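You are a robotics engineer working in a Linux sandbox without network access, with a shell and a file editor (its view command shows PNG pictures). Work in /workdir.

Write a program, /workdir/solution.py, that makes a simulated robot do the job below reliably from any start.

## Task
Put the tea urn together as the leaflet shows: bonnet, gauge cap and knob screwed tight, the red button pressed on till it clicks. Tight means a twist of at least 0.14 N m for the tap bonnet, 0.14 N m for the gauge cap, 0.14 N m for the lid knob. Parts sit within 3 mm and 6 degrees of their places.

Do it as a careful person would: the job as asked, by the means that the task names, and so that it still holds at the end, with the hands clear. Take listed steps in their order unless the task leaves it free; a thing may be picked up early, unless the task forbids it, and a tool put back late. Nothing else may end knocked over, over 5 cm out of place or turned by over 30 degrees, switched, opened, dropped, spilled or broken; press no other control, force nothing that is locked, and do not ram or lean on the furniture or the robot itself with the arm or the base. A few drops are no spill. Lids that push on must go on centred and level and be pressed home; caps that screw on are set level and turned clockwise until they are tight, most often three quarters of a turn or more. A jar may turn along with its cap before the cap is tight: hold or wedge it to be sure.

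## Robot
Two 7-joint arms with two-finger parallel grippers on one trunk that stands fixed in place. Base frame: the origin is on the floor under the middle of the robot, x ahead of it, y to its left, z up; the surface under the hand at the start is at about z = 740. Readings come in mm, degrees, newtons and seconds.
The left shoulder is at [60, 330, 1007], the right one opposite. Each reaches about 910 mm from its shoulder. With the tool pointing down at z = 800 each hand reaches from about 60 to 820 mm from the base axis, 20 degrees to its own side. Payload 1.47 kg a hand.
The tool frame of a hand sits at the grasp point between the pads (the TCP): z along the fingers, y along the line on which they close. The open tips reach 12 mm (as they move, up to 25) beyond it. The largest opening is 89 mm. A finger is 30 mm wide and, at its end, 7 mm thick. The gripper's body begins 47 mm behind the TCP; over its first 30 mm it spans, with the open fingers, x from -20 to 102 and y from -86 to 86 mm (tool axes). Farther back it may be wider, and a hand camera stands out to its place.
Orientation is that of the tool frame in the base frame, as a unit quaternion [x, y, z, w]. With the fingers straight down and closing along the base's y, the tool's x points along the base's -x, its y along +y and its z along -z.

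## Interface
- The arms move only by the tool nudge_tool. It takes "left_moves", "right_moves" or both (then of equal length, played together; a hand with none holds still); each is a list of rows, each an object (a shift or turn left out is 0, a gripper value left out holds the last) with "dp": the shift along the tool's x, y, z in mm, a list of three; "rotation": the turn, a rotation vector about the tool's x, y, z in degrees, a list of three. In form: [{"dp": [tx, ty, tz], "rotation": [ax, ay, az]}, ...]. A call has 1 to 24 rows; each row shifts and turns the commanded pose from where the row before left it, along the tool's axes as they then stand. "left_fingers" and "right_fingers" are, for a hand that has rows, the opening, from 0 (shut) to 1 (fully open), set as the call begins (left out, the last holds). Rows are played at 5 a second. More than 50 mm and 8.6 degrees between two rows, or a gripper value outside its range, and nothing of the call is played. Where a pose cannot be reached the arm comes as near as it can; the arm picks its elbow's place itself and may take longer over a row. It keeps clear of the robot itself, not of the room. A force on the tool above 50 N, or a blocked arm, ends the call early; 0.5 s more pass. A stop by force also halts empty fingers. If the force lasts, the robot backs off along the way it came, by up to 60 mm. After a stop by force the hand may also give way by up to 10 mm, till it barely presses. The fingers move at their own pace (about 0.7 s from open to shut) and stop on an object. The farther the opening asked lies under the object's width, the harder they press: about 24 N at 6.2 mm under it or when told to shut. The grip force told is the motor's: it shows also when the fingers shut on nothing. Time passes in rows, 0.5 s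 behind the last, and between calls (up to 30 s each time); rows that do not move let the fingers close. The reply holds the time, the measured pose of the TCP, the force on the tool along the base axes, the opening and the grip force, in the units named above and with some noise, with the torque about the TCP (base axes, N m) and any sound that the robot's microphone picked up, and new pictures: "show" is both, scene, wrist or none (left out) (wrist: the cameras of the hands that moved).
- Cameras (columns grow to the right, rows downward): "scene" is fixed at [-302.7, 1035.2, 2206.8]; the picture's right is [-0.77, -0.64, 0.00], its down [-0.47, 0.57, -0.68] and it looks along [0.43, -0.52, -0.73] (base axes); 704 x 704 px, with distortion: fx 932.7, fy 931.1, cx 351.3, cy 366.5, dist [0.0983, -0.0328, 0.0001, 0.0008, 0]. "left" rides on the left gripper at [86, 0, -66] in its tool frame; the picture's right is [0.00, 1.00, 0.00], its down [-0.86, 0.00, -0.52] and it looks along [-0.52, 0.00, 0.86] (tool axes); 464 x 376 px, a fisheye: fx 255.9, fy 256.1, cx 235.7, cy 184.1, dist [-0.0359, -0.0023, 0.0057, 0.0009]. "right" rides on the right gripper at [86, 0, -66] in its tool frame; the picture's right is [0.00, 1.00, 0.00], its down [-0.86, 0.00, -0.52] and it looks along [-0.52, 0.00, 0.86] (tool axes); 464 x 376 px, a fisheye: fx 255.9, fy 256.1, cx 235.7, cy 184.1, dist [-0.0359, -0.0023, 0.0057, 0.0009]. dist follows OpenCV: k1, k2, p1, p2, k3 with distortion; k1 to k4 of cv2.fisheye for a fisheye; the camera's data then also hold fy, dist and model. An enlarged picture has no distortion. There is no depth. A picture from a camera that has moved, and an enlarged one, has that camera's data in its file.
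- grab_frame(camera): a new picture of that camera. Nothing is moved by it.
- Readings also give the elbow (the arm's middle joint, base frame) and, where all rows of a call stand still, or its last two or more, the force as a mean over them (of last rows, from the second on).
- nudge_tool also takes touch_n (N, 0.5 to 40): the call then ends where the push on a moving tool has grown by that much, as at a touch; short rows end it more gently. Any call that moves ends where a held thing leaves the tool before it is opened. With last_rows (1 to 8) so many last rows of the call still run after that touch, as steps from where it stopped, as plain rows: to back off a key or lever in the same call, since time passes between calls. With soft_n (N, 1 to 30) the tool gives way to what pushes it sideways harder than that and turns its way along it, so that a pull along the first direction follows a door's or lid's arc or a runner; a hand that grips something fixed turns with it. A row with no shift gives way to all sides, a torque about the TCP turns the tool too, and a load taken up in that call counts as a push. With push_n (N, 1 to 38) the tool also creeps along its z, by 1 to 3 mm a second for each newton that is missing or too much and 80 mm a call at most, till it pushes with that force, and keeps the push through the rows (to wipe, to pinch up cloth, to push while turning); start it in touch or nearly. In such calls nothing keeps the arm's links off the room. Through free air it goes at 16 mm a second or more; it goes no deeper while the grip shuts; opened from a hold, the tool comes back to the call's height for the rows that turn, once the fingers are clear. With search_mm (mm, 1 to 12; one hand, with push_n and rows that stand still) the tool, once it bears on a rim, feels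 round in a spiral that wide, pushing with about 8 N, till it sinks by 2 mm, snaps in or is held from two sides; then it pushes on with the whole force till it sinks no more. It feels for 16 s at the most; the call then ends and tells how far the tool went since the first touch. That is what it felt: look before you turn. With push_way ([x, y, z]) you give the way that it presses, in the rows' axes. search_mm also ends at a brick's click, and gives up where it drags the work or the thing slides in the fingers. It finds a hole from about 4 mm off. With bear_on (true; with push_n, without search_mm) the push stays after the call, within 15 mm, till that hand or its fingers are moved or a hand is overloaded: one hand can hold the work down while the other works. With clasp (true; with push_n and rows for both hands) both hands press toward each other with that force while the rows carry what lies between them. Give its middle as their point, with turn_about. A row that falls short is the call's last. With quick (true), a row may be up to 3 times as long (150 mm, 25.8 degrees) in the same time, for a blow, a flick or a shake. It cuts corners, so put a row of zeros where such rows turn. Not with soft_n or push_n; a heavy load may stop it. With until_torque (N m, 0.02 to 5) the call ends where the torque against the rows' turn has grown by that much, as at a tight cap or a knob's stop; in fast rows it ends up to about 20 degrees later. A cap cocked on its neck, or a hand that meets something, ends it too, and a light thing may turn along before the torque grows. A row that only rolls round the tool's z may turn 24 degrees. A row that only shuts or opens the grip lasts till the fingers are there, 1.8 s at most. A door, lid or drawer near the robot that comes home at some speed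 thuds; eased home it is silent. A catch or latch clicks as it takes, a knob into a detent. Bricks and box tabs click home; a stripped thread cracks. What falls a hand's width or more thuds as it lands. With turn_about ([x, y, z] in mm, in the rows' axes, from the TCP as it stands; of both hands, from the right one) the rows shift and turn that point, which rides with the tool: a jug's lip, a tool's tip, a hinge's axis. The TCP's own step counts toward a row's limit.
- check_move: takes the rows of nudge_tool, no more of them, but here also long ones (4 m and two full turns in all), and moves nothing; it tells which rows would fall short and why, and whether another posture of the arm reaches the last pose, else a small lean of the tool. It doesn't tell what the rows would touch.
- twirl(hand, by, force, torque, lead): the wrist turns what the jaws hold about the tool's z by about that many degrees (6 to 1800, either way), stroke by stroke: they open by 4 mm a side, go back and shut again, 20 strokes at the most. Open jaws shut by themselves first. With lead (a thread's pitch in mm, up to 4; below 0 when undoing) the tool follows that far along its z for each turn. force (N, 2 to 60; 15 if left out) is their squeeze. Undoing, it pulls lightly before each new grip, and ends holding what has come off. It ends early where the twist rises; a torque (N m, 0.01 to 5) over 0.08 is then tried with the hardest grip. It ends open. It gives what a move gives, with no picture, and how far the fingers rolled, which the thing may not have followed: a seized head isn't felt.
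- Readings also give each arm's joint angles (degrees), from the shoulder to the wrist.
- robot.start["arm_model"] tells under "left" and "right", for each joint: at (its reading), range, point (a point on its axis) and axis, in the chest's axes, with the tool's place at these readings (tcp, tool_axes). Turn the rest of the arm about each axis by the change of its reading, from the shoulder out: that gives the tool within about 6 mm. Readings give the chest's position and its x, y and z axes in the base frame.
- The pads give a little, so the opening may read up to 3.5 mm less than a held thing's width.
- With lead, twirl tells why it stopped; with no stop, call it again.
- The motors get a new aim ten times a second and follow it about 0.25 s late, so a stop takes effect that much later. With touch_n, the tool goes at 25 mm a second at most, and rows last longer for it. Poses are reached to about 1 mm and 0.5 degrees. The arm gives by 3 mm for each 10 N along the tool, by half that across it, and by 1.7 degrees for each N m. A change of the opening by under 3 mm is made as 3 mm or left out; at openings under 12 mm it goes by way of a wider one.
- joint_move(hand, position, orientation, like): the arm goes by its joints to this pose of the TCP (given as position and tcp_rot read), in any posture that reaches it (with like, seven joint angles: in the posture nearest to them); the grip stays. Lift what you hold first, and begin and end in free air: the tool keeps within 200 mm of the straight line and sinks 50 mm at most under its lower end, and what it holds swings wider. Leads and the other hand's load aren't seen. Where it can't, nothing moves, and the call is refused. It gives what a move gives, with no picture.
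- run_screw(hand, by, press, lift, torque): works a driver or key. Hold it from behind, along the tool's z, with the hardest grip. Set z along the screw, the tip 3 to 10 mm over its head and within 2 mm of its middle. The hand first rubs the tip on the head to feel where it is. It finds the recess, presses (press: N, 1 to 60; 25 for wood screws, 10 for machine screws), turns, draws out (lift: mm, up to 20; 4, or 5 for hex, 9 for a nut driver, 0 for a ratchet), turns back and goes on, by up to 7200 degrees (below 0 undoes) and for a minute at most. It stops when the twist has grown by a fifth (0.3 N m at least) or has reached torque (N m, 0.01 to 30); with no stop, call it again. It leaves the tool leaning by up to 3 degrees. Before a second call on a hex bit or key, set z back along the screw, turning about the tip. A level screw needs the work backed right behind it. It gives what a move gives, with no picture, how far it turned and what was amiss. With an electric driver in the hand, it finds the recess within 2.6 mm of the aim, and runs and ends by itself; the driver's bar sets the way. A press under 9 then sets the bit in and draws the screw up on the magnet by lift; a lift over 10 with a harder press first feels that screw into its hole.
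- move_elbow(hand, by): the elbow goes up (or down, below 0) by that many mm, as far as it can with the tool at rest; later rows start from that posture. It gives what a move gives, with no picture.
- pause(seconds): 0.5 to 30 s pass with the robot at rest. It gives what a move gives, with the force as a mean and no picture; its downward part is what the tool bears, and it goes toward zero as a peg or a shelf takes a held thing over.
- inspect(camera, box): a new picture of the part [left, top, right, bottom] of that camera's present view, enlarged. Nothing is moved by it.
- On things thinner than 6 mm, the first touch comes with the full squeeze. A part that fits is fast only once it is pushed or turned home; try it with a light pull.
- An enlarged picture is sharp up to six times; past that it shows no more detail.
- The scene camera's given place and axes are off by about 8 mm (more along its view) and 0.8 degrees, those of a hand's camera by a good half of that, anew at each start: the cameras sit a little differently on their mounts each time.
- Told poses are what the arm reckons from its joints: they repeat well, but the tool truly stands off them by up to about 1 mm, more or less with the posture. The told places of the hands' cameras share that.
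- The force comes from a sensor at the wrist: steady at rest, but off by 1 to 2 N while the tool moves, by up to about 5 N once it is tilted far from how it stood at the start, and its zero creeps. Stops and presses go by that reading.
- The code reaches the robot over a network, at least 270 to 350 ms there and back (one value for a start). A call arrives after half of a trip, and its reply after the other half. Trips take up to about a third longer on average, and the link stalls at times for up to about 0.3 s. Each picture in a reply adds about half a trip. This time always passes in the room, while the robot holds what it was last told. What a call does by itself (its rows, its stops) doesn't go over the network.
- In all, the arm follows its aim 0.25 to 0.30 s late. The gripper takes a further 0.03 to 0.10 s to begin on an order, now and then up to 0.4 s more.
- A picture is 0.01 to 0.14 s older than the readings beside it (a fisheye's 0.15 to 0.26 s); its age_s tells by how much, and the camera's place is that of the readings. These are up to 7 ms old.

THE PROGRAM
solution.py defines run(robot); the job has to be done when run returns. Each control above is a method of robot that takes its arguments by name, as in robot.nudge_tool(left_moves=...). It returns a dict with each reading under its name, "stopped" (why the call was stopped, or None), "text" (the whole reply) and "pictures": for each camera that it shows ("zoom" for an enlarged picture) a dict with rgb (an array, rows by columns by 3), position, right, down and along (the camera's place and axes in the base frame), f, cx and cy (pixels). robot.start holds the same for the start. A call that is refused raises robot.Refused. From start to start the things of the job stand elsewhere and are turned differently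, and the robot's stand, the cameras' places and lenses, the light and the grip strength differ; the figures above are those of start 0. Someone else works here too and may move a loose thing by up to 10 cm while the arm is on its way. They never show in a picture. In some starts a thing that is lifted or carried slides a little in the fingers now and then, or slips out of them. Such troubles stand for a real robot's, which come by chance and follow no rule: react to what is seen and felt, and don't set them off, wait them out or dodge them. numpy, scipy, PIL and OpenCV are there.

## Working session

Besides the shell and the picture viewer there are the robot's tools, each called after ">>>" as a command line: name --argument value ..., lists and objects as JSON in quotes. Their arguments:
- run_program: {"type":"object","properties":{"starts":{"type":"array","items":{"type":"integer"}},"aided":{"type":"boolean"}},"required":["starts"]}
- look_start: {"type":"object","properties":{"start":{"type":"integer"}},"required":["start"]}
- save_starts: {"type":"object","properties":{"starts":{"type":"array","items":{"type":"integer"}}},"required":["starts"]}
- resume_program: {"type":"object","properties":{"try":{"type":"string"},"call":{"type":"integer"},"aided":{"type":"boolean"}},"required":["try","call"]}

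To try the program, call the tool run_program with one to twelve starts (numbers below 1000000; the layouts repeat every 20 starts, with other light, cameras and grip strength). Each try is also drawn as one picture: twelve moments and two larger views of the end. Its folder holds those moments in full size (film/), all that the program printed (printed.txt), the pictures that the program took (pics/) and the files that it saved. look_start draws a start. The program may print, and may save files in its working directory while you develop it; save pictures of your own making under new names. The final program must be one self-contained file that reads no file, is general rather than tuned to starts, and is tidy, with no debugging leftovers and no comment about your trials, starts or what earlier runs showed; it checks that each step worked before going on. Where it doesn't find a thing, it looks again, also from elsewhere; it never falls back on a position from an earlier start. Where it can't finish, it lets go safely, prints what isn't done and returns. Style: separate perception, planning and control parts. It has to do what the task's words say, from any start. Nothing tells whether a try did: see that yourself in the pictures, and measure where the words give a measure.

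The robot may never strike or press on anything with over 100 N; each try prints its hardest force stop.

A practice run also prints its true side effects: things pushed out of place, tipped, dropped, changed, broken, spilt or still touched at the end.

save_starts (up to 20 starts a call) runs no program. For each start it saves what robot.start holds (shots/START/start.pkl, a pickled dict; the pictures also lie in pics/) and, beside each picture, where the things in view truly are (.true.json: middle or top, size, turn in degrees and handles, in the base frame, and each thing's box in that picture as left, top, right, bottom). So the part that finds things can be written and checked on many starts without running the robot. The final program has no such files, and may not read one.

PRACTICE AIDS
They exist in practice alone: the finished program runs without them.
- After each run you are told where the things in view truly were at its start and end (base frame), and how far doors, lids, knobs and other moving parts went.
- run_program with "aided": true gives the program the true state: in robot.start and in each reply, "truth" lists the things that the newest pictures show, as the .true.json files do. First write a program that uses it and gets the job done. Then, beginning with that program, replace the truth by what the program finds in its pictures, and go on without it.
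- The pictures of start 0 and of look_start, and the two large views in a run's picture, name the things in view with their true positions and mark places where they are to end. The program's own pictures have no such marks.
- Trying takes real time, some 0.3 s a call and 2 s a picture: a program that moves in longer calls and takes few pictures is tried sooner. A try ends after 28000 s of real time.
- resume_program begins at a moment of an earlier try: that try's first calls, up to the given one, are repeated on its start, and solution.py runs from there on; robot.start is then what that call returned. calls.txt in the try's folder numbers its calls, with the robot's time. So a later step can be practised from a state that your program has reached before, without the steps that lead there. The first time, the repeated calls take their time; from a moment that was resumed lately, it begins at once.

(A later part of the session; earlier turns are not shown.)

```bash
cd /workdir && cat src/50_job.py
```

```text
# ======================================================================================
# The job
# ======================================================================================

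# Where a hand looks the table over from: how far ahead, how far to its own side, how high, and its yaw.
OVERVIEW = [(325, 205, 330, 0), (440, 120, 330, 90), (620, 120, 330, 90), (685, 300, 330, 180), (620, 520, 330, 270), (415, 520, 330, 270)]
STATIONS = {"left": np.array(OVERVIEW), "right": np.array([*OVERVIEW, (520, 0, 390, 0), (400, 0, 390, 0)])}
DETOURS = [(0, 0, 0, 0), (-35, -35, 0, 20), (-20, 45, 0, 35)]
# Where it looks at the urn from to learn how its camera sits: how far ahead of the urn, and its yaw.
AROUND_URN = [(-90, 0), (-20, 0), (0, 90), (0, 180)]
MOVES, FAILURES = 16, 7   # how often one part may be gone for, and how often that may go wrong


class Job:
    """Finds the urn and its parts, and fits one part after the other."""

    def __init__(self, robot):
        self.hands = {side: Hand(robot, side) for side in ("right", "left")}
        self.arms = {side: hand.arm for side, hand in self.hands.items()}
        self.hand = self.hands["right"]
        bases = [(ARM_BASE, shift(*arm.shoulder[:2], TABLE)) for arm in self.arms.values()]
        self.room = Room([(PLATFORM, shift(z=TABLE)), *bases])
        self.calibrated = set()
        self.backdrop = None
        self.misses = []     # parts, each with a pose at which a close look didn't show it
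        self.grip = None
        self.origin = None   # where the held part was taken from

    # Looking around

    def park(self, hand):
        hand.travel(self.room, shift(290, 520 * hand.arm.sign, 1110) @ attitude(90 * hand.arm.sign))

    def call_on(self, side):
        """The hand of this side, with the other one out of its way."""
        for hand in self.hands.values():
            if hand.side != side:
                self.park(hand)
        self.hand = self.hands[side]
        return self.hand

    def look_from(self, stations):
        """Views from these places and yaws, or from as near to them as the arm gets."""
        hand, views = self.hand, []
        for place, yaw in stations:
            pose = within_reach(hand.arm, shift(*place) @ attitude(yaw * hand.arm.sign))
            if pose is not None:
                hand.travel(self.room, pose, opening=FULL_OPENING)
                hand.rest()
                views.append(hand.frame())
        return views

    def find_urn(self, overview):
        """Finds the urn and, from it, how the camera of the working hand sits."""
        room = self.room
        urn = find_rim(overview, (250, -350), (850, 350), 4.0) if room.urn is None else room.urn
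        views = self.look_from((apply(urn, (ahead, ahead / 3, 345)), yaw) for ahead, yaw in AROUND_URN)
        mount, urn, support = calibrate(views, urn)
        log('cal', place_of(mount), rotation_of(mount), place_of(urn), yaw_of(urn), support)
        if support < 0.62:
            raise Trouble("the urn's edges don't show clearly")
        self.hand.mount, room.urn = mount, urn if room.urn is None else blend(room.urn, urn, 0.5)
        self.calibrated.add(self.hand.side)

    def survey(self, detour):
        """Looks the table over with both hands and notes where the parts stand whose place isn't known."""
        room, views = self.room, []
        for side in sorted(self.hands, key=lambda side: side != self.hand.side):
            hand = self.call_on(side)
            overview = self.look_from(((x, y * hand.arm.sign, TABLE + z), yaw) for x, y, z, yaw in STATIONS[side] + detour)
            if side not in self.calibrated:
                self.find_urn(overview)
            for view in overview:
                view.pose = view.told @ hand.mount
                view.blockers += room.blockers()
            views += overview
        chart = Chart(views, (100, -760), (940, 720), 1.5)
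        wanted = [part for part in PARTS if part not in room.fitted and part not in room.loose]
        if GAUGE_TUBE in wanted:
            room.holder = None
        found = find_parts(chart, wanted, room.things(), self.misses)
        room.loose.update(found)
        if GAUGE_TUBE in found:
            room.holder = found[GAUGE_TUBE] @ shift(z=-GAUGE_TUBE.stands)
        clutter, room.brink = chart.unknown(room.things())
        room.clutter = clutter.shared_with(room.clutter)
        if self.backdrop is None:
            self.backdrop = chart.backdrop(room.things())
        return chart

    def examine(self, part, place):
        """Looks at a place on the table from several sides. Tells whether the part lies there, and notes how."""
        room, size, views, place = self.room, part.shape.size, [], self.room.ground_at(place)
        side, looks = plan_looks(self.arms, room, place, 85 + 0.8 * size)
        for tool in looks:
            self.call_on(side).travel(room, tool, opening=FULL_OPENING)
            self.hand.rest()
            views.append(self.hand.close_up(place + circle(0.7 * size + 25, 0)[:, :3]))
            views[-1].blockers += room.around(place)
        pose = find_lying(views, part, place) if views else None
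        if pose is None:
            self.misses.append((part, shift(*place)))
        else:
            room.loose[part] = pose
        return pose is not None

    def search(self, part):
        """Finds a part that isn't where it was. What was taken for another part may turn out to be this one."""
        room = self.room
        for detour in DETOURS:
            chart = self.survey(detour)
            guesses = [place_of(room.loose.pop(part)) - part.stands * UP] if part in room.loose else []
            between, on_top = ([place for place in places if room.is_open(place)]
                               for places in chart.newcomers(self.backdrop, room.things(), room.blockers()))
            log('search', part.name, guesses, between, on_top)
            if any(self.examine(part, place) for place in [*between[:1], *guesses, *on_top[:1], *between[1:3], *on_top[1:2]]):
                return
            if detour is not DETOURS[-1]:
                room.loose.clear()
        raise Impasse(f"the {part.name} is not to be seen on the table")

    def locate(self, part):
        """The part's pose by a close look, or None if it isn't where it was last seen."""
        expected, view = self.room.loose[part], self.hand.frame()
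        view.blockers += self.room.around(place_of(expected), part)
        seen, support = refine([view], part.shape, expected, (3, 3, 0, 0, 0, 4 * part.oblong))
        confirmed = any(missed is part and norm(place_of(pose) - place_of(expected)) < 10 for missed, pose in self.misses)
        if support > (0.22 if confirmed else 0.35):
            return seen
        self.misses.append((part, expected))
        return None

    # Taking and setting down

    def approach(self, part, choice):
        """Brings a hand over the part. Gives the plan for it, with its grasp set right by a close look if it stands."""
        room = self.room
        for _ in range(3):
            plans = plan_part(self.arms, room, part)
            if not plans:
                del room.loose[part]
                raise Trouble(f"no hand can take the {part.name} where it is")
            plan, expected = plans[choice % len(plans)], room.loose[part]
            log('plan', part.name, plan.side, 'pitch %.0f -> %.0f' % (180 - tilt_of(plan.grasp), 180 - tilt_of(plan.release)), 'yaw %.0f -> %.0f' % (wrap(yaw_of(plan.grasp) + 180), wrap(yaw_of(plan.release) + 180)), 'risk %.0f cost %.0f' % (plan.risk, plan.cost), 'tilt %.0f' % tilt_of(expected), 'final' if plan.final else ('to', place_of(plan.release @ inverse(plan.in_part)), round(tilt_of(plan.release @ inverse(plan.in_part)))))
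            self.call_on(plan.side).travel(room, shift(z=start_height(part, expected)) @ plan.grasp, opening=plan.opening)
            seen = self.locate(part) if is_upright(expected) else expected
            if seen is None:
                del room.loose[part]
                raise Trouble(f"the {part.name} is not where it was seen")
            room.loose[part] = seen
            if mismatch(expected, seen) < 7:
                break
        return replace(plan, grasp=seen @ inverse(expected) @ plan.grasp)

    def pick(self, part, plan):
        hand, pose = self.hand, self.room.loose[part]
        if is_upright(pose):
            above = shift(z=part.height - part.floor + 10) @ plan.grasp
            hand.probe(line(hand.aim, above, 5) + line(above, plan.grasp, 4), 4.0)
        else:
            del self.room.loose[part]
            hand.sink_to(plan.grasp, 4)
        if mismatch(hand.pose, plan.grasp) > 2.5:
            raise Trouble(f"the fingers didn't get down beside the {part.name}")
        hand.set_fingers(0)
        log('   gap', hand.gap, hand.squeeze, hand.force)
        held = inverse(hand.pose) @ plan.grasp @ inverse(plan.in_part)
        held[1, 3] = inverse(plan.in_part)[1, 3]
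        self.grip = Grip(hand, part, held, plan.width if plan.final or plan.play == PLAY else hand.gap + 1)
        self.grip.make_sure()
        self.origin = self.grip.pose
        self.room.loose.pop(part, None)
        hand.rise_to(hand.aim[2, 3] + start_height(part, pose))

    def set_down(self, pose):
        """Lets the held part go at this pose, on the table or in its holder, and notes how it comes to rest."""
        grip, hand, part, room = self.grip, self.hand, self.grip.part, self.room
        stays_upright = is_upright(self.origin) and is_upright(pose)
        in_holder = stays_upright and room.holder is not None and norm((pose - room.holder)[:2, 3]) < 15
        above = shift(z=(look_height(part) if stays_upright else SIDE_RISE) + 40 * in_holder) @ grip.tool_for(pose)
        hand.carry(room, above, grip.load)
        grip.make_sure()
        if in_holder:
            grip.pass_gate(yaw_of(pose), np.array([*pose[:2, 3], TABLE + HOLDER_TOP]), part.stands, part.stands - 6)
        else:
            hand.sink_to(shift(z=-3) @ grip.tool_for(pose), 11)
        rests = shift(*grip.pose[:2, 3], TABLE + part.stands * in_holder) @ turn(z=yaw_of(pose))
        middle = np.array([*apply(grip.pose, (0, 0, part.height / 2))[:2], TABLE])
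        log('   set down', place_of(grip.pose), hand.stopped, hand.force)
        grip.let_go(3.5)
        grip.let_go(PLAY if stays_upright else SIDE_PLAY)
        self.grip = None
        hand.rise_to(above[2, 3])
        if stays_upright:
            room.loose[part] = rests
        else:
            self.examine(part, middle)

    # Fitting

    def line_up(self):
        """Looks at the held part and at its gates. Gives the points where the two will meet."""
        grip, hand, part, room = self.grip, self.hand, self.grip.part, self.room
        edges = [apply(room.urn @ shift(*gate.place), gate.shape.outline(500 * UP)[:, :3]) for gate in part.gates]
        view = hand.close_up(np.vstack([apply(grip.pose, part.skin), *edges]))
        grip.make_sure()
        pose = find_in_hand(view, part, grip.pose, hand.pose)
        if pose is None:
            raise Trouble(f"the {part.name} doesn't sit in the fingers as it was taken")
        pads = apply(inverse(grip.held), (0, 0, 15))
        askew = shift(*-apply(inverse(hand.pose) @ pose, pads)[1] * hand.pose[:3, 1])   # the pads centre it, so the camera is off
        view.pose, pose = askew @ view.pose, askew @ pose
        hand.mount = blend(hand.mount, inverse(view.told) @ view.pose, 0.5)
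        slid, grip.held = mismatch(grip.pose, pose), inverse(hand.pose) @ pose
        log('   askew', place_of(askew), 'slid %.1f' % slid)
        if slid > 9:
            raise Trouble(f"the {part.name} has slid in the fingers")
        view.blockers += [(part.shape, pose), (URN, room.urn)]
        view.blockers += [(other.shape, room.site(other)) for other in room.fitted if other.site != part.gates[0].place]
        points = []
        for gate in part.gates:
            expected = room.urn @ shift(*gate.place)
            seen, support = refine([view], gate.shape, expected, (2, 2, 0, 0, 0, 0))
            off = (support > 0.4) * place_of(seen - expected)
            points.append(apply(room.urn, (*part.site[:2], gate.level)) + off)
            if not any(gate.place):   # a feature of the urn itself, which may have slid a little
                room.urn = shift(*off / 2) @ room.urn
        return points

    def seat(self, hover, facing):
        """Brings the held part from where it hovers down onto its seat."""
        grip, hand, part = self.grip, self.hand, self.grip.part
        hand.move(hover, 20)
        points = self.line_up()
        if part is DRIP_PAN:
            points[0] -= 8 * self.room.urn[:3, 0]
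        hand.move(grip.tool_for(foot_pose(facing, points[0], part.over)), 15)
        hand.sounds.clear()
        if part is DRIP_GRID:
            grip.hinge_in(facing, points[0])
        else:
            grip.lower(facing, points)
        if grip.foot > part.rest + 3:
            grip.press(8)
        if abs(grip.foot - part.rest) > 3.5:
            raise Trouble(f"the {part.name} rests {grip.foot - part.rest:.0f} mm above its seat")
        if part.oblong:
            grip.slide_to(self.room.site(part))
        elif part.snaps:
            grip.snap_on()
        elif part.thread:
            Screwing(grip, self.room).run()

    def fit(self, plan):
        """Takes the held part to its site, makes it fast and looks whether it stays there."""
        grip, hand, part = self.grip, self.hand, self.grip.part
        hover, mishap = hover_pose(part, plan.release), None
        hand.carry(self.room, shift(*part.entry) @ hover, grip.load)
        try:
            self.seat(hover, yaw_of(plan.release @ inverse(plan.in_part)))
        except Trouble as trouble:
            mishap = trouble
        stuck = mishap is not None and grip.holds and grip.is_fast()
        if mishap is None or stuck or not grip.holds:
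            grip.let_go()
            self.grip = None
        hand.rise_to(hand.aim[2, 3] + part.over - grip.foot)
        if part.oblong:
            hand.move(shift(*part.entry) @ hover, 20)
        if stuck and part.fastens:
            raise Impasse(str(mishap))
        if self.grip is not None:
            raise mishap
        self.check(part, mishap)

    def look_at_site(self, part):
        """The pose of the part at its site, or None if it shows there neither from where the hand is nor from higher up."""
        hand, site = self.hand, self.room.site(part)
        for rise in 0, 25:
            hand.rise_to(hand.aim[2, 3] + rise)
            view = hand.close_up(apply(site, part.skin))
            view.blockers += self.room.fixed()
            seen, support = refine([view], part.shape, site, (1.5, 1.5, 3, 0, 0, 2 * part.oblong))
            log('CHECK', part.name, place_of(inverse(site) @ seen), '%.2f' % support)
            if support > 0.3:
                return seen
        return None

    def check(self, part, mishap):
        """Counts the part as fitted if it shows in its place. One that has to be made fast can't have fallen into it."""
        seen = self.look_at_site(part)
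        if seen is None:
            raise mishap or Trouble(f"the {part.name} doesn't show at its site")
        off = place_of(seen - self.room.site(part))
        if norm(off) > 5.5 or (mishap and part.fastens):
            if part.fastens and not mishap:
                raise Impasse(f"the {part.name} is fast {norm(off):.0f} mm from its place")
            self.room.loose[part] = seen
            raise mishap or Trouble(f"the {part.name} lies {norm(off):.0f} mm from its place")
        self.room.fitted.append(part)

    def recover(self):
        """Puts back what the hand still holds, or else opens it."""
        hand, grip = self.hand, self.grip
        if grip is not None and grip.holds:
            for pose in [self.origin, *free_spots(self.room, grip.part)[:3]]:
                try:
                    return self.set_down(pose)
                except Trouble as trouble:
                    print(f"{grip.part.name}: {trouble}")
                    if not grip.holds:
                        break
        if hand.squeeze > 8:
            hand.set_fingers(hand.gap + 10)
        self.grip = None

    def work_on(self, part):
        failures = 0
        for _ in range(MOVES):
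            try:
                if part not in self.room.loose:
                    self.search(part)
                plan = self.approach(part, failures // 2)
                self.pick(part, plan)
                if plan.final:
                    return self.fit(plan)
                self.set_down(plan.release @ inverse(plan.in_part))
            except Trouble as trouble:
                print(f"{part.name}: {trouble}")
                log('TROUBLE', part.name, trouble)
                self.recover()
                failures += 1
                if failures == FAILURES:
                    break
        raise Impasse(f"the {part.name} could not be fitted")

    def take_stock(self):
        """Finds the urn and the parts, from other places again if the first look doesn't do."""
        for hand in self.hands.values():
            hand.rise_to(TABLE + 390)
        for detour in DETOURS:
            try:
                return self.survey(detour)
            except Trouble as trouble:
                print(f"Looking around: {trouble}")
        raise Impasse("the urn is not to be seen")

    def assemble(self):
        self.take_stock()
        for part in PARTS:
            self.work_on(part)

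    def finish(self):
        for hand in self.hands.values():
            self.park(hand)


def run(robot):
    job = Job(robot)
    for stage in job.assemble, job.finish:
        try:
            stage()
        except (Trouble, Impasse) as reason:
            print(f"Stopped: {reason}.")
    left = [part.name for part in PARTS if part not in job.room.fitted]
    print(f"Not done: {', '.join(left)}." if left else "The urn is put together.")
```

```bash
cd /workdir && cat src/45_grip.py
```

```text
class Grip:
    """A hand that holds a part, and what it can do with it."""

    def __init__(self, hand, part, held, width):
        self.hand, self.part, self.held, self.width = hand, part, held, width

    @property
    def pose(self):
        return self.hand.pose @ self.held

    @property
    def foot(self):
        return self.pose[2, 3] - TABLE

    @property
    def load(self):
        return apply(self.held, self.part.skin)

    @property
    def holds(self):
        return max(self.width - 4, 3.2) < self.hand.gap < self.width + 2.5 and self.hand.squeeze > 8

    def make_sure(self):
        if not self.holds:
            raise Trouble(f"the fingers don't hold the {self.part.name}: they stand at {self.hand.gap} mm")

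    def tool_for(self, pose):
        return pose @ inverse(self.held)

    def let_go(self, play=8.0):
        self.hand.set_fingers(self.width + play)

    def pass_gate(self, facing, point, rest, end, fulcrum=None):
        """Lowers the part past a point, towards the height of the end. Where it meets an edge, it tries beside it."""
        hand, level, touches = self.hand, point[2] - TABLE, []
        through = level - min(4.0, (level - rest) / 2)
        for count, peck in enumerate(SIDE_PECKS if self.part.oblong else PECKS):
            aim = point + apply(turn(z=facing), (*peck, 0))
            path = [self.tool_for(foot_pose(facing, aim, height, fulcrum)) for height in descent(level + 3, end, (level, rest))]
            hand.probe(line(hand.aim, path[0], 4) + path[1:])
            log('   gate', level, peck, bool(hand.stopped), place_of(self.pose) - (0, 0, TABLE), hand.force)
            self.make_sure()
            touches.append(self.foot)
            if self.part.thread and self.foot > through and count % 5 == 0:
                hand.feel_for_hole(3 + count // 5)
                aim[:2] = self.pose[:2, 3]
                if self.foot < max(touches) - 1.6:
                    hand.probe(line(hand.aim, shift(z=end - self.foot) @ hand.aim, 1.0))
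                log('   sunk', place_of(self.pose) - (0, 0, TABLE), hand.force)
            if self.foot < through or self.foot < min(max(touches) - 1.6, rest + 2):
                return aim
            hand.move(shift(z=max(level + 3 - self.foot, 2)) @ hand.aim)
        raise Trouble(f"the {self.part.name} meets something {min(touches):.0f} mm above the table")

    def lower(self, facing, points):
        """Lowers the part through all its gates, which lie at these points, until it rests."""
        part, last = self.part, None
        ends = [gate.level + 3 for gate in part.gates[1:]] + [part.rest - (0 if part.drop else 6)]
        for point, end in zip(points, ends):
            last = self.pass_gate(facing, point, part.rest, end, last if last is not None and last[2] - point[2] > 60 else None)

    def hinge_in(self, facing, point):
        """Lowers the near end into a tray, draws it against the tray's near wall and then lets the far end down."""
        hand, ahead, depth = self.hand, turn(z=facing)[:3, 0], point[2] - TABLE - 6
        tipped = Grip(hand, self.part, self.held @ about((self.part.skin[:, 0].min(), 0, 0), turn(y=7)), self.width)
        inside = tipped.pass_gate(facing, point + 3.5 * ahead, self.part.rest, depth)
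        drawn = foot_pose(facing, inside - 6.5 * ahead, depth)
        hand.probe(line(hand.aim, tipped.tool_for(drawn), 1.5))
        hand.probe(line(hand.aim, self.tool_for(drawn), 1.5, 1.0))
        hand.probe(line(hand.aim, shift(z=self.part.rest - 6 - self.foot) @ hand.aim, 1.0))
        log('   hinged', place_of(self.pose) - (0, 0, TABLE), hand.force)

    def slide_to(self, site):
        """Slides the part ahead until it meets its stop, which has to be at its site."""
        ahead = site[:3, 0]
        way, lifted = (place_of(site) - place_of(self.pose)) @ ahead + 8, shift(z=1) @ self.hand.aim
        met = self.hand.probe([lifted, *line(lifted, shift(*way * ahead) @ lifted, 1.0)])
        log('   slid', met, place_of(inverse(site) @ self.pose), self.hand.force)
        if not met or (place_of(site) - place_of(self.pose)) @ ahead > 2.5:
            raise Trouble(f"the {self.part.name} doesn't meet its stop where it should")
        self.hand.move(shift(*-ahead) @ self.hand.aim)

    def press(self, force):
        self.hand.feel(shift(z=-3 - force / 3) @ self.hand.aim, force, 0.5)
        log('   pressed', force, self.foot, self.hand.force, self.hand.sounds)
        self.hand.play([self.hand.pose])

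    def is_fast(self):
        """Tries the part with a light pull."""
        start = self.hand.aim
        fast = self.hand.feel(shift(z=5) @ start, 4.0)
        log('   pull', fast, self.foot, self.hand.force)
        self.hand.feel(start, 4.0)
        return fast

    def snap_on(self):
        """Presses the part down, harder each time, until it is heard to click."""
        for force in 16, 22, 30:
            if any("snap" in sound or "click" in sound for sound in self.hand.sounds):
                return
            self.press(force)
        if not self.is_fast():
            raise Trouble(f"the {self.part.name} doesn't click on")


class Screwing:
    """Turns a part that is held on its seat clockwise, stroke by stroke, until it is tight."""

    TIGHT = 0.21    # N m, with a margin over what is asked
    BEARING = 4.0   # N with which the hand bears on the part while that turns freely

    def __init__(self, grip, room):
        self.grip, self.hand, self.part = grip, grip.hand, grip.part
        self.axis, self.base = place_of(grip.pose), grip.hand.aim
        self.first, self.last = plan_stroke(self.hand.arm, room, self.part, self.base, self.axis)
        self.angle = self.sunk = self.turned = 0.0
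        self.free_run = 360 * (self.part.thread - 1.3) / self.part.lead
        log('   window', self.first, self.last)

    def tool(self, angle, depth):
        return shift(z=-depth) @ about(self.axis, turn(z=angle)) @ self.base

    def go(self, angles, depth, **options):
        """Turns through these angles, following the thread down from this depth."""
        poses = [self.tool(angle, depth + self.part.lead * (self.start - angle) / 360) for angle in angles]
        stopped = self.hand.play(poses, **options)
        reached = min(spaced(self.angle, angles[-1], 0.5), key=lambda angle: mismatch(self.tool(angle, depth), self.hand.aim))
        reached = reached if stopped else angles[-1]
        self.turned += self.angle - reached
        self.angle = reached
        return stopped

    def wring(self):
        """Turns on in small steps under the part's full push. Tells whether the twist came to be tight."""
        hand, depth = self.hand, GIVE[2] * self.part.push
        for step in range(12):
            self.go([self.angle - 1.5, self.angle - 3], self.sunk + depth)
            twist, push = hand.twist(self.axis) - self.idle_twist, hand.force[2] - self.idle_push
            log('   step', self.angle, 'tw %.3f' % twist, hand.force, 'z %.1f' % self.grip.foot)
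            if twist > self.TIGHT or (step > 2 and twist < 0.1) or self.angle < self.last - 8:
                return twist > self.TIGHT
            depth += np.clip(0.5 * GIVE[2] * (self.part.push - push), -1, 0.4)
        return False

    def stroke(self):
        """Turns as far as the hand can. Tells whether the part is tight."""
        hand, height = self.hand, self.hand.pose[2, 3]
        self.start, self.idle_twist, self.idle_push = self.angle, hand.twist(self.axis), hand.force[2]
        for _ in range(4):
            spare = max(0.0, self.free_run - self.turned)
            brisk = max(self.angle - spare, self.last) if tilt_of(self.base) > 175 else self.angle
            push = self.BEARING if spare > self.angle - self.last else self.part.push
            stopped = self.go([*spaced(self.angle, brisk, 18)[:-1], *spaced(brisk, self.last, 8.4)], self.sunk + GIVE[2] * push,
                              until_torque=0.13, quick=bool(brisk < self.angle))
            log('   stroke', stopped, self.angle, self.turned, 'z %.1f' % (hand.pose[2, 3] - height), 'tw %.3f %.3f' % (self.idle_twist, hand.twist(self.axis)), hand.force)
            if (stopped or hand.twist(self.axis) - self.idle_twist > 0.1) and self.wring():
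                hand.play([hand.pose])
                return True
            if self.angle < self.last + 5:
                break
        self.sunk = min(self.sunk + height - hand.pose[2, 3], self.part.thread)
        return False

    def regrip(self):
        """Lets go, turns back and takes hold again."""
        hand = self.hand
        hand.play([self.tool(self.angle, self.sunk)], self.part.width + 9)
        hand.glide([self.tool(angle, self.sunk) for angle in spaced(self.angle, self.first, 24)], quick=True)
        self.angle = self.first
        hand.set_fingers(0)
        log('   regrip', hand.gap, 'sunk %.2f' % self.sunk, hand.force)
        self.grip.make_sure()

    def run(self):
        while not self.stroke():
            if self.turned > self.free_run + 1200:
                raise Trouble(f"the {self.part.name} doesn't get tight")
            self.regrip()
```

```bash
cd /workdir && cat src/20_perception.py
```

```text
# ======================================================================================
# Perception: fitting the models' edges to pictures
# ======================================================================================

def edge_field(image, floor):
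    """The direction of the edge at each pixel, its angle doubled; about 1 long where the edge is clear."""
    dx, dy = (cv2.Sobel(image, cv2.CV_32F, *order, scale=1 / 8) for order in ((1, 0), (0, 1)))
    xx, yy, xy = ((a * b).sum(axis=2) for a, b in ((dx, dx), (dy, dy), (dx, dy)))
    return np.dstack([yy - xx, -2 * xy]) / (xx + yy + floor ** 2)[..., None]


def doubled(directions):
    """Directions in a plane, in the form in which an edge field holds them."""
    x, y = unit(directions).T
    return np.stack([x * x - y * y, 2 * x * y], axis=1)


class View:
    """One picture with its camera."""

    def __init__(self, picture, place, mount, blockers=()):
        self.rgb = picture["rgb"]
        self.fisheye = picture.get("model") == "fisheye"
        self.focal = np.array([picture["f"], picture.get("fy", picture["f"])])
        self.centre = np.array([picture["cx"], picture["cy"]])
        self.bend = picture.get("dist")
        self.told = shift(*place)
        self.told[:3, :3] = Rotation.from_matrix(np.stack([picture[k] for k in ("right", "down", "along")], 1)).as_matrix()
        self.pose = self.told @ mount
        self.blockers = list(blockers)
        self.grain = 1.0 if self.fisheye else 1.6
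        self.image = cv2.GaussianBlur(np.sqrt(self.rgb.astype(np.float32) * 255), (0, 0), 0.75 * self.grain)
        steps = np.linalg.norm(self.image[:, 1:] - self.image[:, :-1], axis=2)
        self.noise = max(float(np.percentile(steps, 35)), 0.3)
        self.blurs = {}

    def blurred_edges(self, blur):
        if blur not in self.blurs:
            self.blurs[blur] = cv2.GaussianBlur(edge_field(self.image, 3 * self.noise), (0, 0), blur)
        return self.blurs[blur]

    def pixels(self, points):
        """Where points given in the camera's frame show."""
        if self.fisheye:
            off = np.hypot(points[..., 0], points[..., 1]) + 1e-9
            angle = np.arctan2(off, points[..., 2])
            flat = points[..., :2] * (angle * np.polyval([*self.bend[::-1], 1], angle ** 2) / off)[..., None]
        else:
            flat = points[..., :2] / np.maximum(points[..., 2:], 1.0)
        return flat * self.focal + self.centre

    def project(self, points):
        return self.pixels(apply(inverse(self.pose), points))

    def inside(self, pixels, margin=3):
        height, width = self.rgb.shape[:2]
        within = (pixels > margin).all(-1) & (pixels < (width - 1 - margin, height - 1 - margin)).all(-1)
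        return within & (np.linalg.norm(pixels - self.centre, axis=-1) < 250) if self.fisheye else within

    def tint(self):
        """Each pixel's brightness, redness and blueness, counted from those of the blue table."""
        red, green, blue = cv2.split(np.log(cv2.GaussianBlur(self.rgb.astype(np.float32), (0, 0), 1.0) + 4))
        tint = np.dstack([green, red - green, blue - green])
        return tint - np.median(tint[abs(blue - red - np.percentile(blue - red, 88)) < 0.08], axis=0)

    def clear(self):
        """One for the pixels in which no blocker shows, else zero."""
        mask = np.ones(self.rgb.shape[:2], np.float32)
        for shape, pose in self.blockers:
            for solid in shape.solids:
                points = apply(inverse(self.pose) @ pose, solid.skin(15))
                points = points[unit(points)[:, 2] > 0.3]
                if len(points):
                    cv2.fillConvexPoly(mask, cv2.convexHull(self.pixels(points).astype(np.int32)), 0)
        return cv2.erode(mask, np.ones((5, 5), np.uint8))

    def edge_points(self, shape, pose):
        """The shape's edge points, in its own frame, that this view should show."""
        eye = apply(inverse(pose), place_of(self.pose))
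        rows = shape.outline(eye)
        rows = rows[self.inside(self.project(apply(pose, rows[:, :3])))]
        for blocker, where in [(shape, pose), *self.blockers]:
            back = inverse(where)
            rows = rows[~blocker.hides(apply(back @ pose, rows[:, :3]), apply(back, place_of(self.pose)))]
        return rows

    def nearest_edges(self, pixels, normals, reach):
        """How far along each normal the best edge lies, and how far it stands out of the noise."""
        offsets = np.arange(-reach - 1, reach + 1.01, 0.5) * self.grain
        spots = (pixels[:, None] + normals[:, None] * offsets[:, None]).astype(np.float32)
        along = np.stack([-normals[:, 1], normals[:, 0]], 1)[:, None].astype(np.float32) * self.grain
        profile = sum(cv2.remap(self.image, spots + k * along, None, cv2.INTER_CUBIC, borderMode=cv2.BORDER_REPLICATE)
                      for k in (-1, 0, 1)) / 3
        slope = np.linalg.norm(profile[:, 2:] - profile[:, :-2], axis=2) / self.grain
        before, here, after, offsets = slope[:, :-2], slope[:, 1:-1], slope[:, 2:], offsets[2:-2]
        merit = here * (here >= after) * (here > before) * np.exp(-0.5 * (offsets / (0.6 * reach * self.grain)) ** 2)
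        best = np.arange(len(pixels)), merit.argmax(axis=1)
        fine = 0.25 * (before[best] - after[best]) / np.minimum(before[best] - 2 * here[best] + after[best], -1e-6)
        found = merit[best] > 0
        return (offsets[best[1]] / self.grain + fine) * found, here[best] * found / self.noise


@dataclass
class Fit:
    values: np.ndarray
    support: float   # the share of the edge points that lie on an edge in the picture
    count: int = 0


def fit_edges(sightings, model, spread, values, reaches):
    """Finds the values for which the shapes' edges lie on the edges in the pictures.

    Sightings are pairs of view and shape. model(values) sets the views' poses, if it has a say in
    them, and gives each shape's pose. The values are expected within their spread around zero.
    """
    def project(trial, ahead=0.0):
        return [view.project(apply(pose, rows[:, :3] + ahead * rows[:, 3:])) / view.grain
                for (view, _), pose, rows in zip(sightings, model(trial), edges)]

    for reach in reaches:
        edges = [view.edge_points(shape, pose) for (view, shape), pose in zip(sightings, model(values))]
        if sum(map(len, edges)) < 12:
            return Fit(values, 0.0)
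        pixels = project(values)
        normals = [unit(ahead - here)[:, ::-1] * (1, -1) for here, ahead in zip(pixels, project(values, 0.1))]
        found = [view.nearest_edges(here * view.grain, normal, reach)
                 for (view, _), here, normal in zip(sightings, pixels, normals) if len(here)]
        offsets, strengths = (np.concatenate(column) for column in zip(*found))
        pixels, normals = np.vstack(pixels), np.vstack(normals)
        slopes = np.stack([((np.vstack(project(values + step)) - pixels) * normals).sum(1) / 0.01
                           for step in 0.01 * np.eye(len(values))], axis=1)
        trust = np.clip(strengths / 3 - 0.6, 0, 1)
        step = np.zeros(len(values))
        for _ in range(6):
            misses = offsets - slopes @ step
            weights = trust / (1 + (misses / (0.25 * reach)) ** 2) ** 2
            normal_matrix = slopes.T @ (slopes * weights[:, None]) + np.diag(spread ** -2)
            step = np.linalg.solve(normal_matrix, slopes.T @ (weights * offsets) - values / spread ** 2)
        values = values + step
    model(values)
    return Fit(values, float(np.mean(trust * (abs(misses) < 0.6 * reach))), len(trust))


def sweep(view, shape, model, spread, grid, blur):
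    """For each row of the grid, in spreads, how well the shape's edges run along edges in the picture."""
    pose = model(0 * spread)
    rows = view.edge_points(shape, pose)
    if len(rows) < 12:
        return np.zeros(len(grid))
    pixels = view.project(apply(pose, rows[:, :3]))
    ways = doubled(view.project(apply(pose, rows[:, :3] + 0.1 * rows[:, 3:])) - pixels)
    slopes = np.stack([view.project(apply(model(values), rows[:, :3])) - pixels for values in np.diag(spread)])
    spots = (pixels + np.tensordot(grid, slopes, 1)).astype(np.float32)
    return (cv2.remap(view.blurred_edges(blur), spots, None, cv2.INTER_LINEAR) * ways).sum(axis=2).mean(axis=1)


def scan(view, shape, model, spread):
    """Of a grid of values, the ones at which most of the shape's edges run along edges in the picture."""
    points = view.edge_points(shape, model(0 * spread))[:, :3]
    if len(points) < 12:
        return 0 * spread
    pixels = view.project(apply(model(0 * spread), points))
    spans = np.array([norm(view.project(apply(model(values), points)) - pixels) for values in np.diag(spread)])
    spans, step = spans / math.sqrt(len(points)), 1.5 * view.grain
    while np.prod(2 * (3 * spans // step) + 1) > 9000:
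        step *= 1.1
    grid = np.array(list(itertools.product(*(np.arange(-(3 * span // step), 3 * span // step + 1) * step / span for span in spans))))
    scores = sweep(view, shape, model, spread, grid, step / 2)
    return grid[np.argmax(scores / max(scores.max(), 1e-3) - 0.02 * (grid ** 2).sum(axis=1))] * spread


def refine(views, shape, pose, spread, pivot=(0, 0, 0)):
    """Fits a shape's pose and tells the share of its edges that show.

    The spread tells how far it may shift along its own axes and turn about them, at the pivot.
    """
    free = np.flatnonzero(spread)
    spread = np.array(spread, float)[free]

    def moved(values):
        return pose @ about(pivot, nudge(np.eye(6)[free].T @ values))

    fit = fit_edges([(view, shape) for view in views], lambda values: [moved(values)] * len(views), spread,
                    scan(views[0], shape, moved, spread), (6, 4, 3, 2, 1.5))
    return moved(fit.values), fit.support


# Brightness, redness and blueness of surfaces, counted from the table's.
PALETTE = {"table": (0, 0, 0), "grey": (0.1, 0.2, -0.18), "black": (-0.6, 0.18, -0.15),
           "red": (-0.5, 1.1, -0.2), "blue": (-0.3, -0.3, 0.3), "green": (0, 0, -0.9)}


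def likeness(tint, colour):
    """How sure it is that a tint is of this colour rather than of another one."""
    odds = {name: np.exp(-np.linalg.norm((tint - values) * (0.4, 1, 1), axis=-1) / 0.05) for name, values in PALETTE.items()}
    return odds[colour] / sum(odds.values())


class Chart:
    """Several views, laid onto level planes over a patch of the table."""

    def __init__(self, views, low, high, step):
        self.views, self.step = views, step
        self.x, self.y = (np.arange(low[i], high[i], 4 * step)[:, None] + step * np.arange(4) for i in range(2))
        self.nodes = np.meshgrid(self.x.mean(axis=1), self.y.mean(axis=1))
        self.x, self.y = self.x.ravel(), self.y.ravel()
        self.clears, self.tints = [view.clear() for view in views], [view.tint() for view in views]
        self.planes = {}

    def laid(self, layers, height):
        """For each view, its layer on the plane at this height, and how well it sees each spot."""
        nodes = np.dstack([*self.nodes, np.full_like(self.nodes[0], TABLE + height)])
        for view, layer, clear in zip(self.views, layers, self.clears):
            pixels = view.project(nodes)
            near = view.inside(pixels, 6) * np.minimum(1, 450 / np.linalg.norm(nodes - place_of(view.pose), axis=2)) ** 3
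            pixels, near = (cv2.resize(coarse.astype(np.float32), None, fx=4, fy=4) for coarse in (pixels, near))
            flat, seen = (cv2.remap(image, pixels, None, cv2.INTER_LINEAR) for image in (layer, clear))
            yield flat, (seen * near)[..., None]

    def edges(self, height):
        if height not in self.planes:
            total, count = 0.0, 0.15
            for view, (flat, weight) in zip(self.views, self.laid([view.image for view in self.views], height)):
                total, count = total + weight * edge_field(flat, 4 * view.noise), count + weight
            self.planes[height] = total / count
        return self.planes[height]

    def mean(self, layers, height):
        total, count = 0.0, 0.02
        for flat, weight in self.laid(layers, height):
            total, count = total + weight * flat.reshape(*weight.shape[:2], -1), count + weight
        return total / count

    @cached_property
    def bare(self):
        """Where at least one view shows the table itself."""
        return np.any([(np.linalg.norm(flat[..., 1:], axis=2) < 0.1) & (weight[..., 0] > 0.1)
                       for flat, weight in self.laid(self.tints, 0)], axis=0)

    def cover(self, height):
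        """For each spot on the plane at this height, the share of the views that show something other than the table."""
        return self.mean([(np.linalg.norm(tint[..., 1:], axis=2) > 0.07).astype(np.float32) for tint in self.tints], height)[..., 0]

    def backdrop(self, things):
        """The cover and the tint against which newcomers show later on, when these things may have gone."""
        cover = np.minimum(self.cover(6), 1 - 0.55 * self.footprints(things, 6))
        return cv2.dilate(cover, np.ones((5, 5), np.uint8)), self.mean(self.tints, 10)

    def patches(self, gain):
        """The middles of the patches that have a high gain, the clearest first."""
        new = cv2.morphologyEx((gain > 0.2).astype(np.uint8), cv2.MORPH_OPEN, np.ones((3, 3), np.uint8))
        count, labels = cv2.connectedComponents(cv2.morphologyEx(new, cv2.MORPH_CLOSE, np.ones((11, 11), np.uint8)))
        numbers = sorted(range(1, count), key=lambda number: -np.sum(gain[labels == number] ** 4))
        middles = [cv2.minAreaRect(cv2.findNonZero((labels == number).astype(np.uint8)))[0]
                   for number in numbers if gain[labels == number].max() > 0.4]
        return [np.array([self.x[0] + column * self.step, self.y[0] + row * self.step, TABLE]) for column, row in middles]

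    def newcomers(self, backdrop, things, blockers):
        """Where something has come to lie on the table between these things, and where on top of them."""
        cover, tint = backdrop
        taken, hidden = self.footprints(things, 3), self.footprints(blockers, 6)
        change = np.linalg.norm(cv2.GaussianBlur(self.mean(self.tints, 10) - tint, (0, 0), 1.5), axis=2)
        return self.patches((self.cover(6) - cover) * ~taken), self.patches(0.7 * change * (taken & ~hidden))

    def footprints(self, things, margin):
        """Where these things stand, with a margin round each."""
        mask = np.zeros(self.bare.shape, np.uint8)
        for solid, pose in ((solid, pose) for shape, pose in things for solid in shape.solids):
            cells = (apply(pose, solid.skin(8))[:, :2] - (self.x[0], self.y[0])) / self.step
            outline = cv2.convexHull(cells.astype(np.int32))
            cv2.polylines(cv2.fillConvexPoly(mask, outline, 1), [outline], True, 1, int(2 * margin / self.step))
        return mask > 0

    def ground(self, covered):
        covered = covered.astype(np.uint8)
        outside, inside = (cv2.distanceTransform(mask, cv2.DIST_L2, 3) for mask in (1 - covered, covered))
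        return Ground(np.minimum(outside - inside, 1000) * self.step, (self.x[0], self.y[0]), self.step)

    def unknown(self, things):
        """The ground that something other than these things covers, and the ground that is not on the table."""
        bare = cv2.morphologyEx(self.bare.astype(np.uint8), cv2.MORPH_OPEN, np.ones((15, 15), np.uint8))
        table = cv2.fillConvexPoly(0 * bare, cv2.convexHull(cv2.findNonZero(bare)), 1)
        covered = ((table > bare) & ~self.footprints(things, 25)).astype(np.uint8)
        return self.ground(cv2.morphologyEx(covered, cv2.MORPH_OPEN, np.ones((21, 21), np.uint8))), self.ground(1 - table)

    def gather(self, layer, offsets, weights):
        """For each spot, the weighted sum of the layer at these offsets from it."""
        cells = np.round(offsets[:, :2] / self.step).astype(int)
        half = abs(cells).max()
        kernel = np.zeros((2 * half + 1, 2 * half + 1), np.float32)
        np.add.at(kernel, tuple((cells + half).T[::-1]), weights)
        return cv2.filter2D(layer.astype(np.float32), -1, kernel, borderType=cv2.BORDER_CONSTANT)

    def match(self, shape, yaw=0.0):
        """For each spot, how well the shape's level edges would fit if it stood there."""
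        rows = shape.outline(500 * UP)
        rows = rows[(abs(rows[:, 5]) < 0.1) & ~shape.hides(rows[:, :3], 500 * UP)]
        places, ways = apply(turn(z=yaw), rows[:, :3]), doubled(apply(turn(z=yaw), rows[:, 3:])[:, :2])
        heights = np.round(places[:, 2])
        return sum(self.gather(self.edges(height)[..., i], places[heights == height], ways[heights == height, i])
                   for height in np.unique(heights) for i in range(2)) / len(rows)

    def spot(self, row, column):
        return shift(self.x[column], self.y[row], TABLE)

    def peaks(self, scores, count):
        """Rows and columns of the highest local peaks."""
        peaks = np.argwhere(scores >= cv2.dilate(scores, np.ones((15, 15), np.uint8)))
        return peaks[np.argsort(-scores[tuple(peaks.T)])[:count]]


def find_rim(views, low, high, step):
    """Where the urn stands, roughly."""
    chart = Chart(views, low, high, step)
    return chart.spot(*chart.peaks(chart.match(RIM), 1)[0])


def rate_spots(chart, part):
    """For each spot, how well the part would fit there, and at which yaw."""
    scores, yaws = chart.match(part.sign), np.zeros(chart.bare.shape, np.uint8)
    for yaw in range(6, 180 if part.oblong else 90 if part.stands else 0, 6):
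        match = chart.match(part.sign, yaw)
        yaws[match > scores], scores = yaw, np.maximum(match, scores)
    around = circle(np.hypot(*part.sign.skin()[:, :2].T).max() + 9, 0)
    scores *= np.minimum(1, 0.25 + chart.gather(chart.bare, around, 1 / len(around)))
    if part.colour:
        tint = cv2.GaussianBlur(chart.mean(chart.tints, 0.7 * part.height), (0, 0), 0.3 * part.radius / chart.step)
        scores *= 0.25 + 0.75 * likeness(tint, part.colour)
    elif part.sign.size < 20:   # too small for its edges alone: it also has to be a speck on the bare table
        speck = cv2.GaussianBlur(chart.cover(part.height / 2), (0, 0), 0.4 * part.radius / chart.step)
        scores = np.sqrt(np.maximum(scores, 0) * speck) * (1 - chart.gather(speck, 1.15 * around, 1 / len(around))) ** 2
    return scores.astype(np.float32), yaws


def share_out(chart, ratings):
    """Gives each part one of the likely spots, each spot once. Tells the pose of its sign and its score."""
    spots, reach = [], int(12 / chart.step)
    for peak in itertools.chain(*zip(*(chart.peaks(scores, 8) for scores, _ in ratings.values()))):
        if all(norm(peak - spot) > 2 * reach for spot in spots):
            spots.append(peak)

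    def best_near(scores, spot):
        low = np.maximum(spot - reach, 0)
        window = scores[low[0]:spot[0] + reach + 1, low[1]:spot[1] + reach + 1]
        return tuple(low + np.unravel_index(window.argmax(), window.shape))

    merits = np.array([[scores[best_near(scores, spot)] for spot in spots] for scores, _ in ratings.values()])
    for index, choice in zip(*linear_sum_assignment(-merits ** 2)):
        part, (scores, yaws) = list(ratings.items())[index]
        cell = best_near(scores, spots[choice])
        yield part, chart.spot(*cell) @ turn(z=float(yaws[cell])), scores[cell]


def find_parts(chart, parts, known, misses):
    """The poses of those parts that show, the large ones being looked for first.

    Known things cover their ground. Misses are pairs of a part and a place where it turned out not to be.
    """
    found, known = {}, list(known)
    for large, least in (True, 0.35), (False, 0.2):
        ratings = {part: rate_spots(chart, part) for part in parts if (part.sign.size > 40) == large}
        for part, (scores, _) in ratings.items():
            scores[chart.footprints(known, 8)] = 0
            scores[chart.footprints([(SPRING, pose) for missed, pose in misses if missed is part], 8)] *= 0.6
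        for part, pose, score in share_out(chart, ratings) if ratings else ():
            log('spot', part.name, '%.2f' % score, place_of(pose)[:2])
            if score > least:
                found[part] = pose @ shift(z=part.stands)
                known.append((part.sign, pose))
    return found


def calibrate(views, urn):
    """How a camera sits on its mount, and where the urn stands, from views of the urn from all sides."""
    def model(values):
        for view in views:
            view.pose = view.told @ nudge(values[:6])
        return [urn @ nudge([*values[6:8], 0, 0, 0, values[8]])] * len(views)

    def guess(depth):
        """First values, from where the rim shows in each view if the camera sits this much farther ahead."""
        start = depth * np.eye(9)[2]
        model(start)
        rims = [find_rim([view], place_of(urn) - 140, place_of(urn) + 140, 2.0) for view in views]
        slopes = [np.hstack([-(inverse(urn) @ view.told)[:2, :3], np.zeros((2, 3)), np.eye(2, 3)]) for view in views]
        misses = [place_of(inverse(urn) @ rim)[:2] for rim in rims]
        return start + np.linalg.lstsq(np.vstack(slopes), np.concatenate(misses), rcond=0.05)[0]

    spread, fits = np.array([6, 6, 10, 0.6, 0.6, 0.6, 20, 20, 2]), []
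    for depth in 0, -11, 11, -22, 22:
        fits.append(fit_edges([(view, URN) for view in views], model, spread, guess(depth), (14, 12, 10, 8, 6, 4, 3, 2, 1.5, 1.5)))
        log('   calfit', depth, fits[-1].values, '%.2f' % fits[-1].support)
        if fits[-1].support > 0.75:
            break
    fit = max(fits, key=lambda fit: fit.support)
    return nudge(fit.values[:6]), model(fit.values)[0], fit.support


def find_in_hand(view, part, expected, tool):
    """The pose of a held part, which may have slid or swivelled between the pads; None if it doesn't show."""
    pads = apply(inverse(expected) @ tool, (0, 0, 15))
    swivel = 1.0 * (part.oblong or abs(pads[1]) > 10)
    as_taken, support = refine([view], part.shape, expected, (1.5, 1.0, 0.3, 0.7, 1, swivel), pads)
    slid, more = refine([view], part.shape, expected, (3, 0.7, 3, 0, 5, 0), pads)
    slid, more = refine([view], part.shape, slid, (1.0, 0.5, 1.0, 0.7, 2, swivel), pads)
    log('   inhand', part.name, '%.2f %.2f' % (support, more), place_of(inverse(expected) @ slid), rotation_of(inverse(expected) @ slid))
    if max(support, more) < 0.3:
        return None
    return slid if more > support + 0.12 else as_taken


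def guess_lying(views, part, point, tilt):
    """The three likeliest poses of a part that lies with this tilt, its middle near a point on the ground."""
    reach, guesses, chosen = np.full(2, 10 + 0.15 * part.shape.size), [], {}
    grid = np.array(list(itertools.product(np.linspace(-1, 1, 25), repeat=2)))
    blur = norm(np.diff(views[0].project([point, point + (*reach, 0)]), axis=0)) / 30
    for yaw in range(0, 360 if tilt % 180 else 180 if part.oblong else 1, 6):
        pose = shift(*point) @ turn(z=yaw) @ part.lying(tilt)
        scores = sum(sweep(view, part.all_round, lambda values: shift(*values) @ pose, reach, grid, blur) for view in views)
        guesses.append((scores.max(), yaw, shift(*reach * grid[scores.argmax()]) @ pose))
    for _, yaw, pose in sorted(guesses, key=lambda guess: -guess[0]):
        if all(abs(wrap(yaw - other)) > 25 for other in chosen):
            chosen[yaw] = pose
    return list(chosen.values())[:3]


def fit_lying(views, part, guess):
    """Fits a part's pose in all six ways. Each view may be off by a little on its own."""
    def moved(values):
        return about(apply(guess, (0, 0, part.height / 2)), nudge(values)) @ guess

    def model(values):
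        pose = moved(values)
        return [shift(*view.pose[:3, :2] @ aside) @ pose for view, aside in zip(views, values[6:].reshape(-1, 2))]

    spread = np.array([2, 2, 3, 6, 6, 6] + [0.3, 0.3] * len(views))
    fit = fit_edges([(view, part.all_round) for view in views], model, spread, 0 * spread, (10, 8, 6, 4, 3, 3))
    log('   lying', round(tilt_of(guess)), round(yaw_of(guess)), '%.0f %.2f' % (fit.count * (fit.support - 0.5), fit.support), fit.values)
    return moved(fit.values), fit


def find_lying(views, part, point):
    """The pose of a part that lies any way up near this point on the ground, or None if it doesn't show there."""
    for _ in range(3):
        fits = [fit_lying(views, part, guess) for tilt in (*part.tilts, *part.leans) for guess in guess_lying(views, part, point, tilt)]
        pose, fit = max(fits, key=lambda pair: pair[1].count * (pair[1].support - 0.5))
        before, point = point, np.array([*apply(pose, (0, 0, part.height / 2))[:2], point[2]])
        if norm(point - before) < (6 + 0.08 * part.shape.size if fit.support > 0.85 else 2):
            break
    if pose[2, 2] > 0 and part.shape.size * norm(pose[:2, 2]) < 2.5:
        pose = shift(*place_of(pose)) @ turn(z=yaw_of(pose))
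    lowest = apply(pose, part.skin)[:, 2].min() - TABLE
    log('   found', part.name, apply(pose, (0, 0, part.height / 2)), 'tilt %.0f low %.1f sup %.2f' % (tilt_of(pose), lowest, fit.support))
    return shift(z=-lowest * (abs(lowest) < 3)) @ pose if fit.support > 0.75 and lowest > -3.5 else None
```

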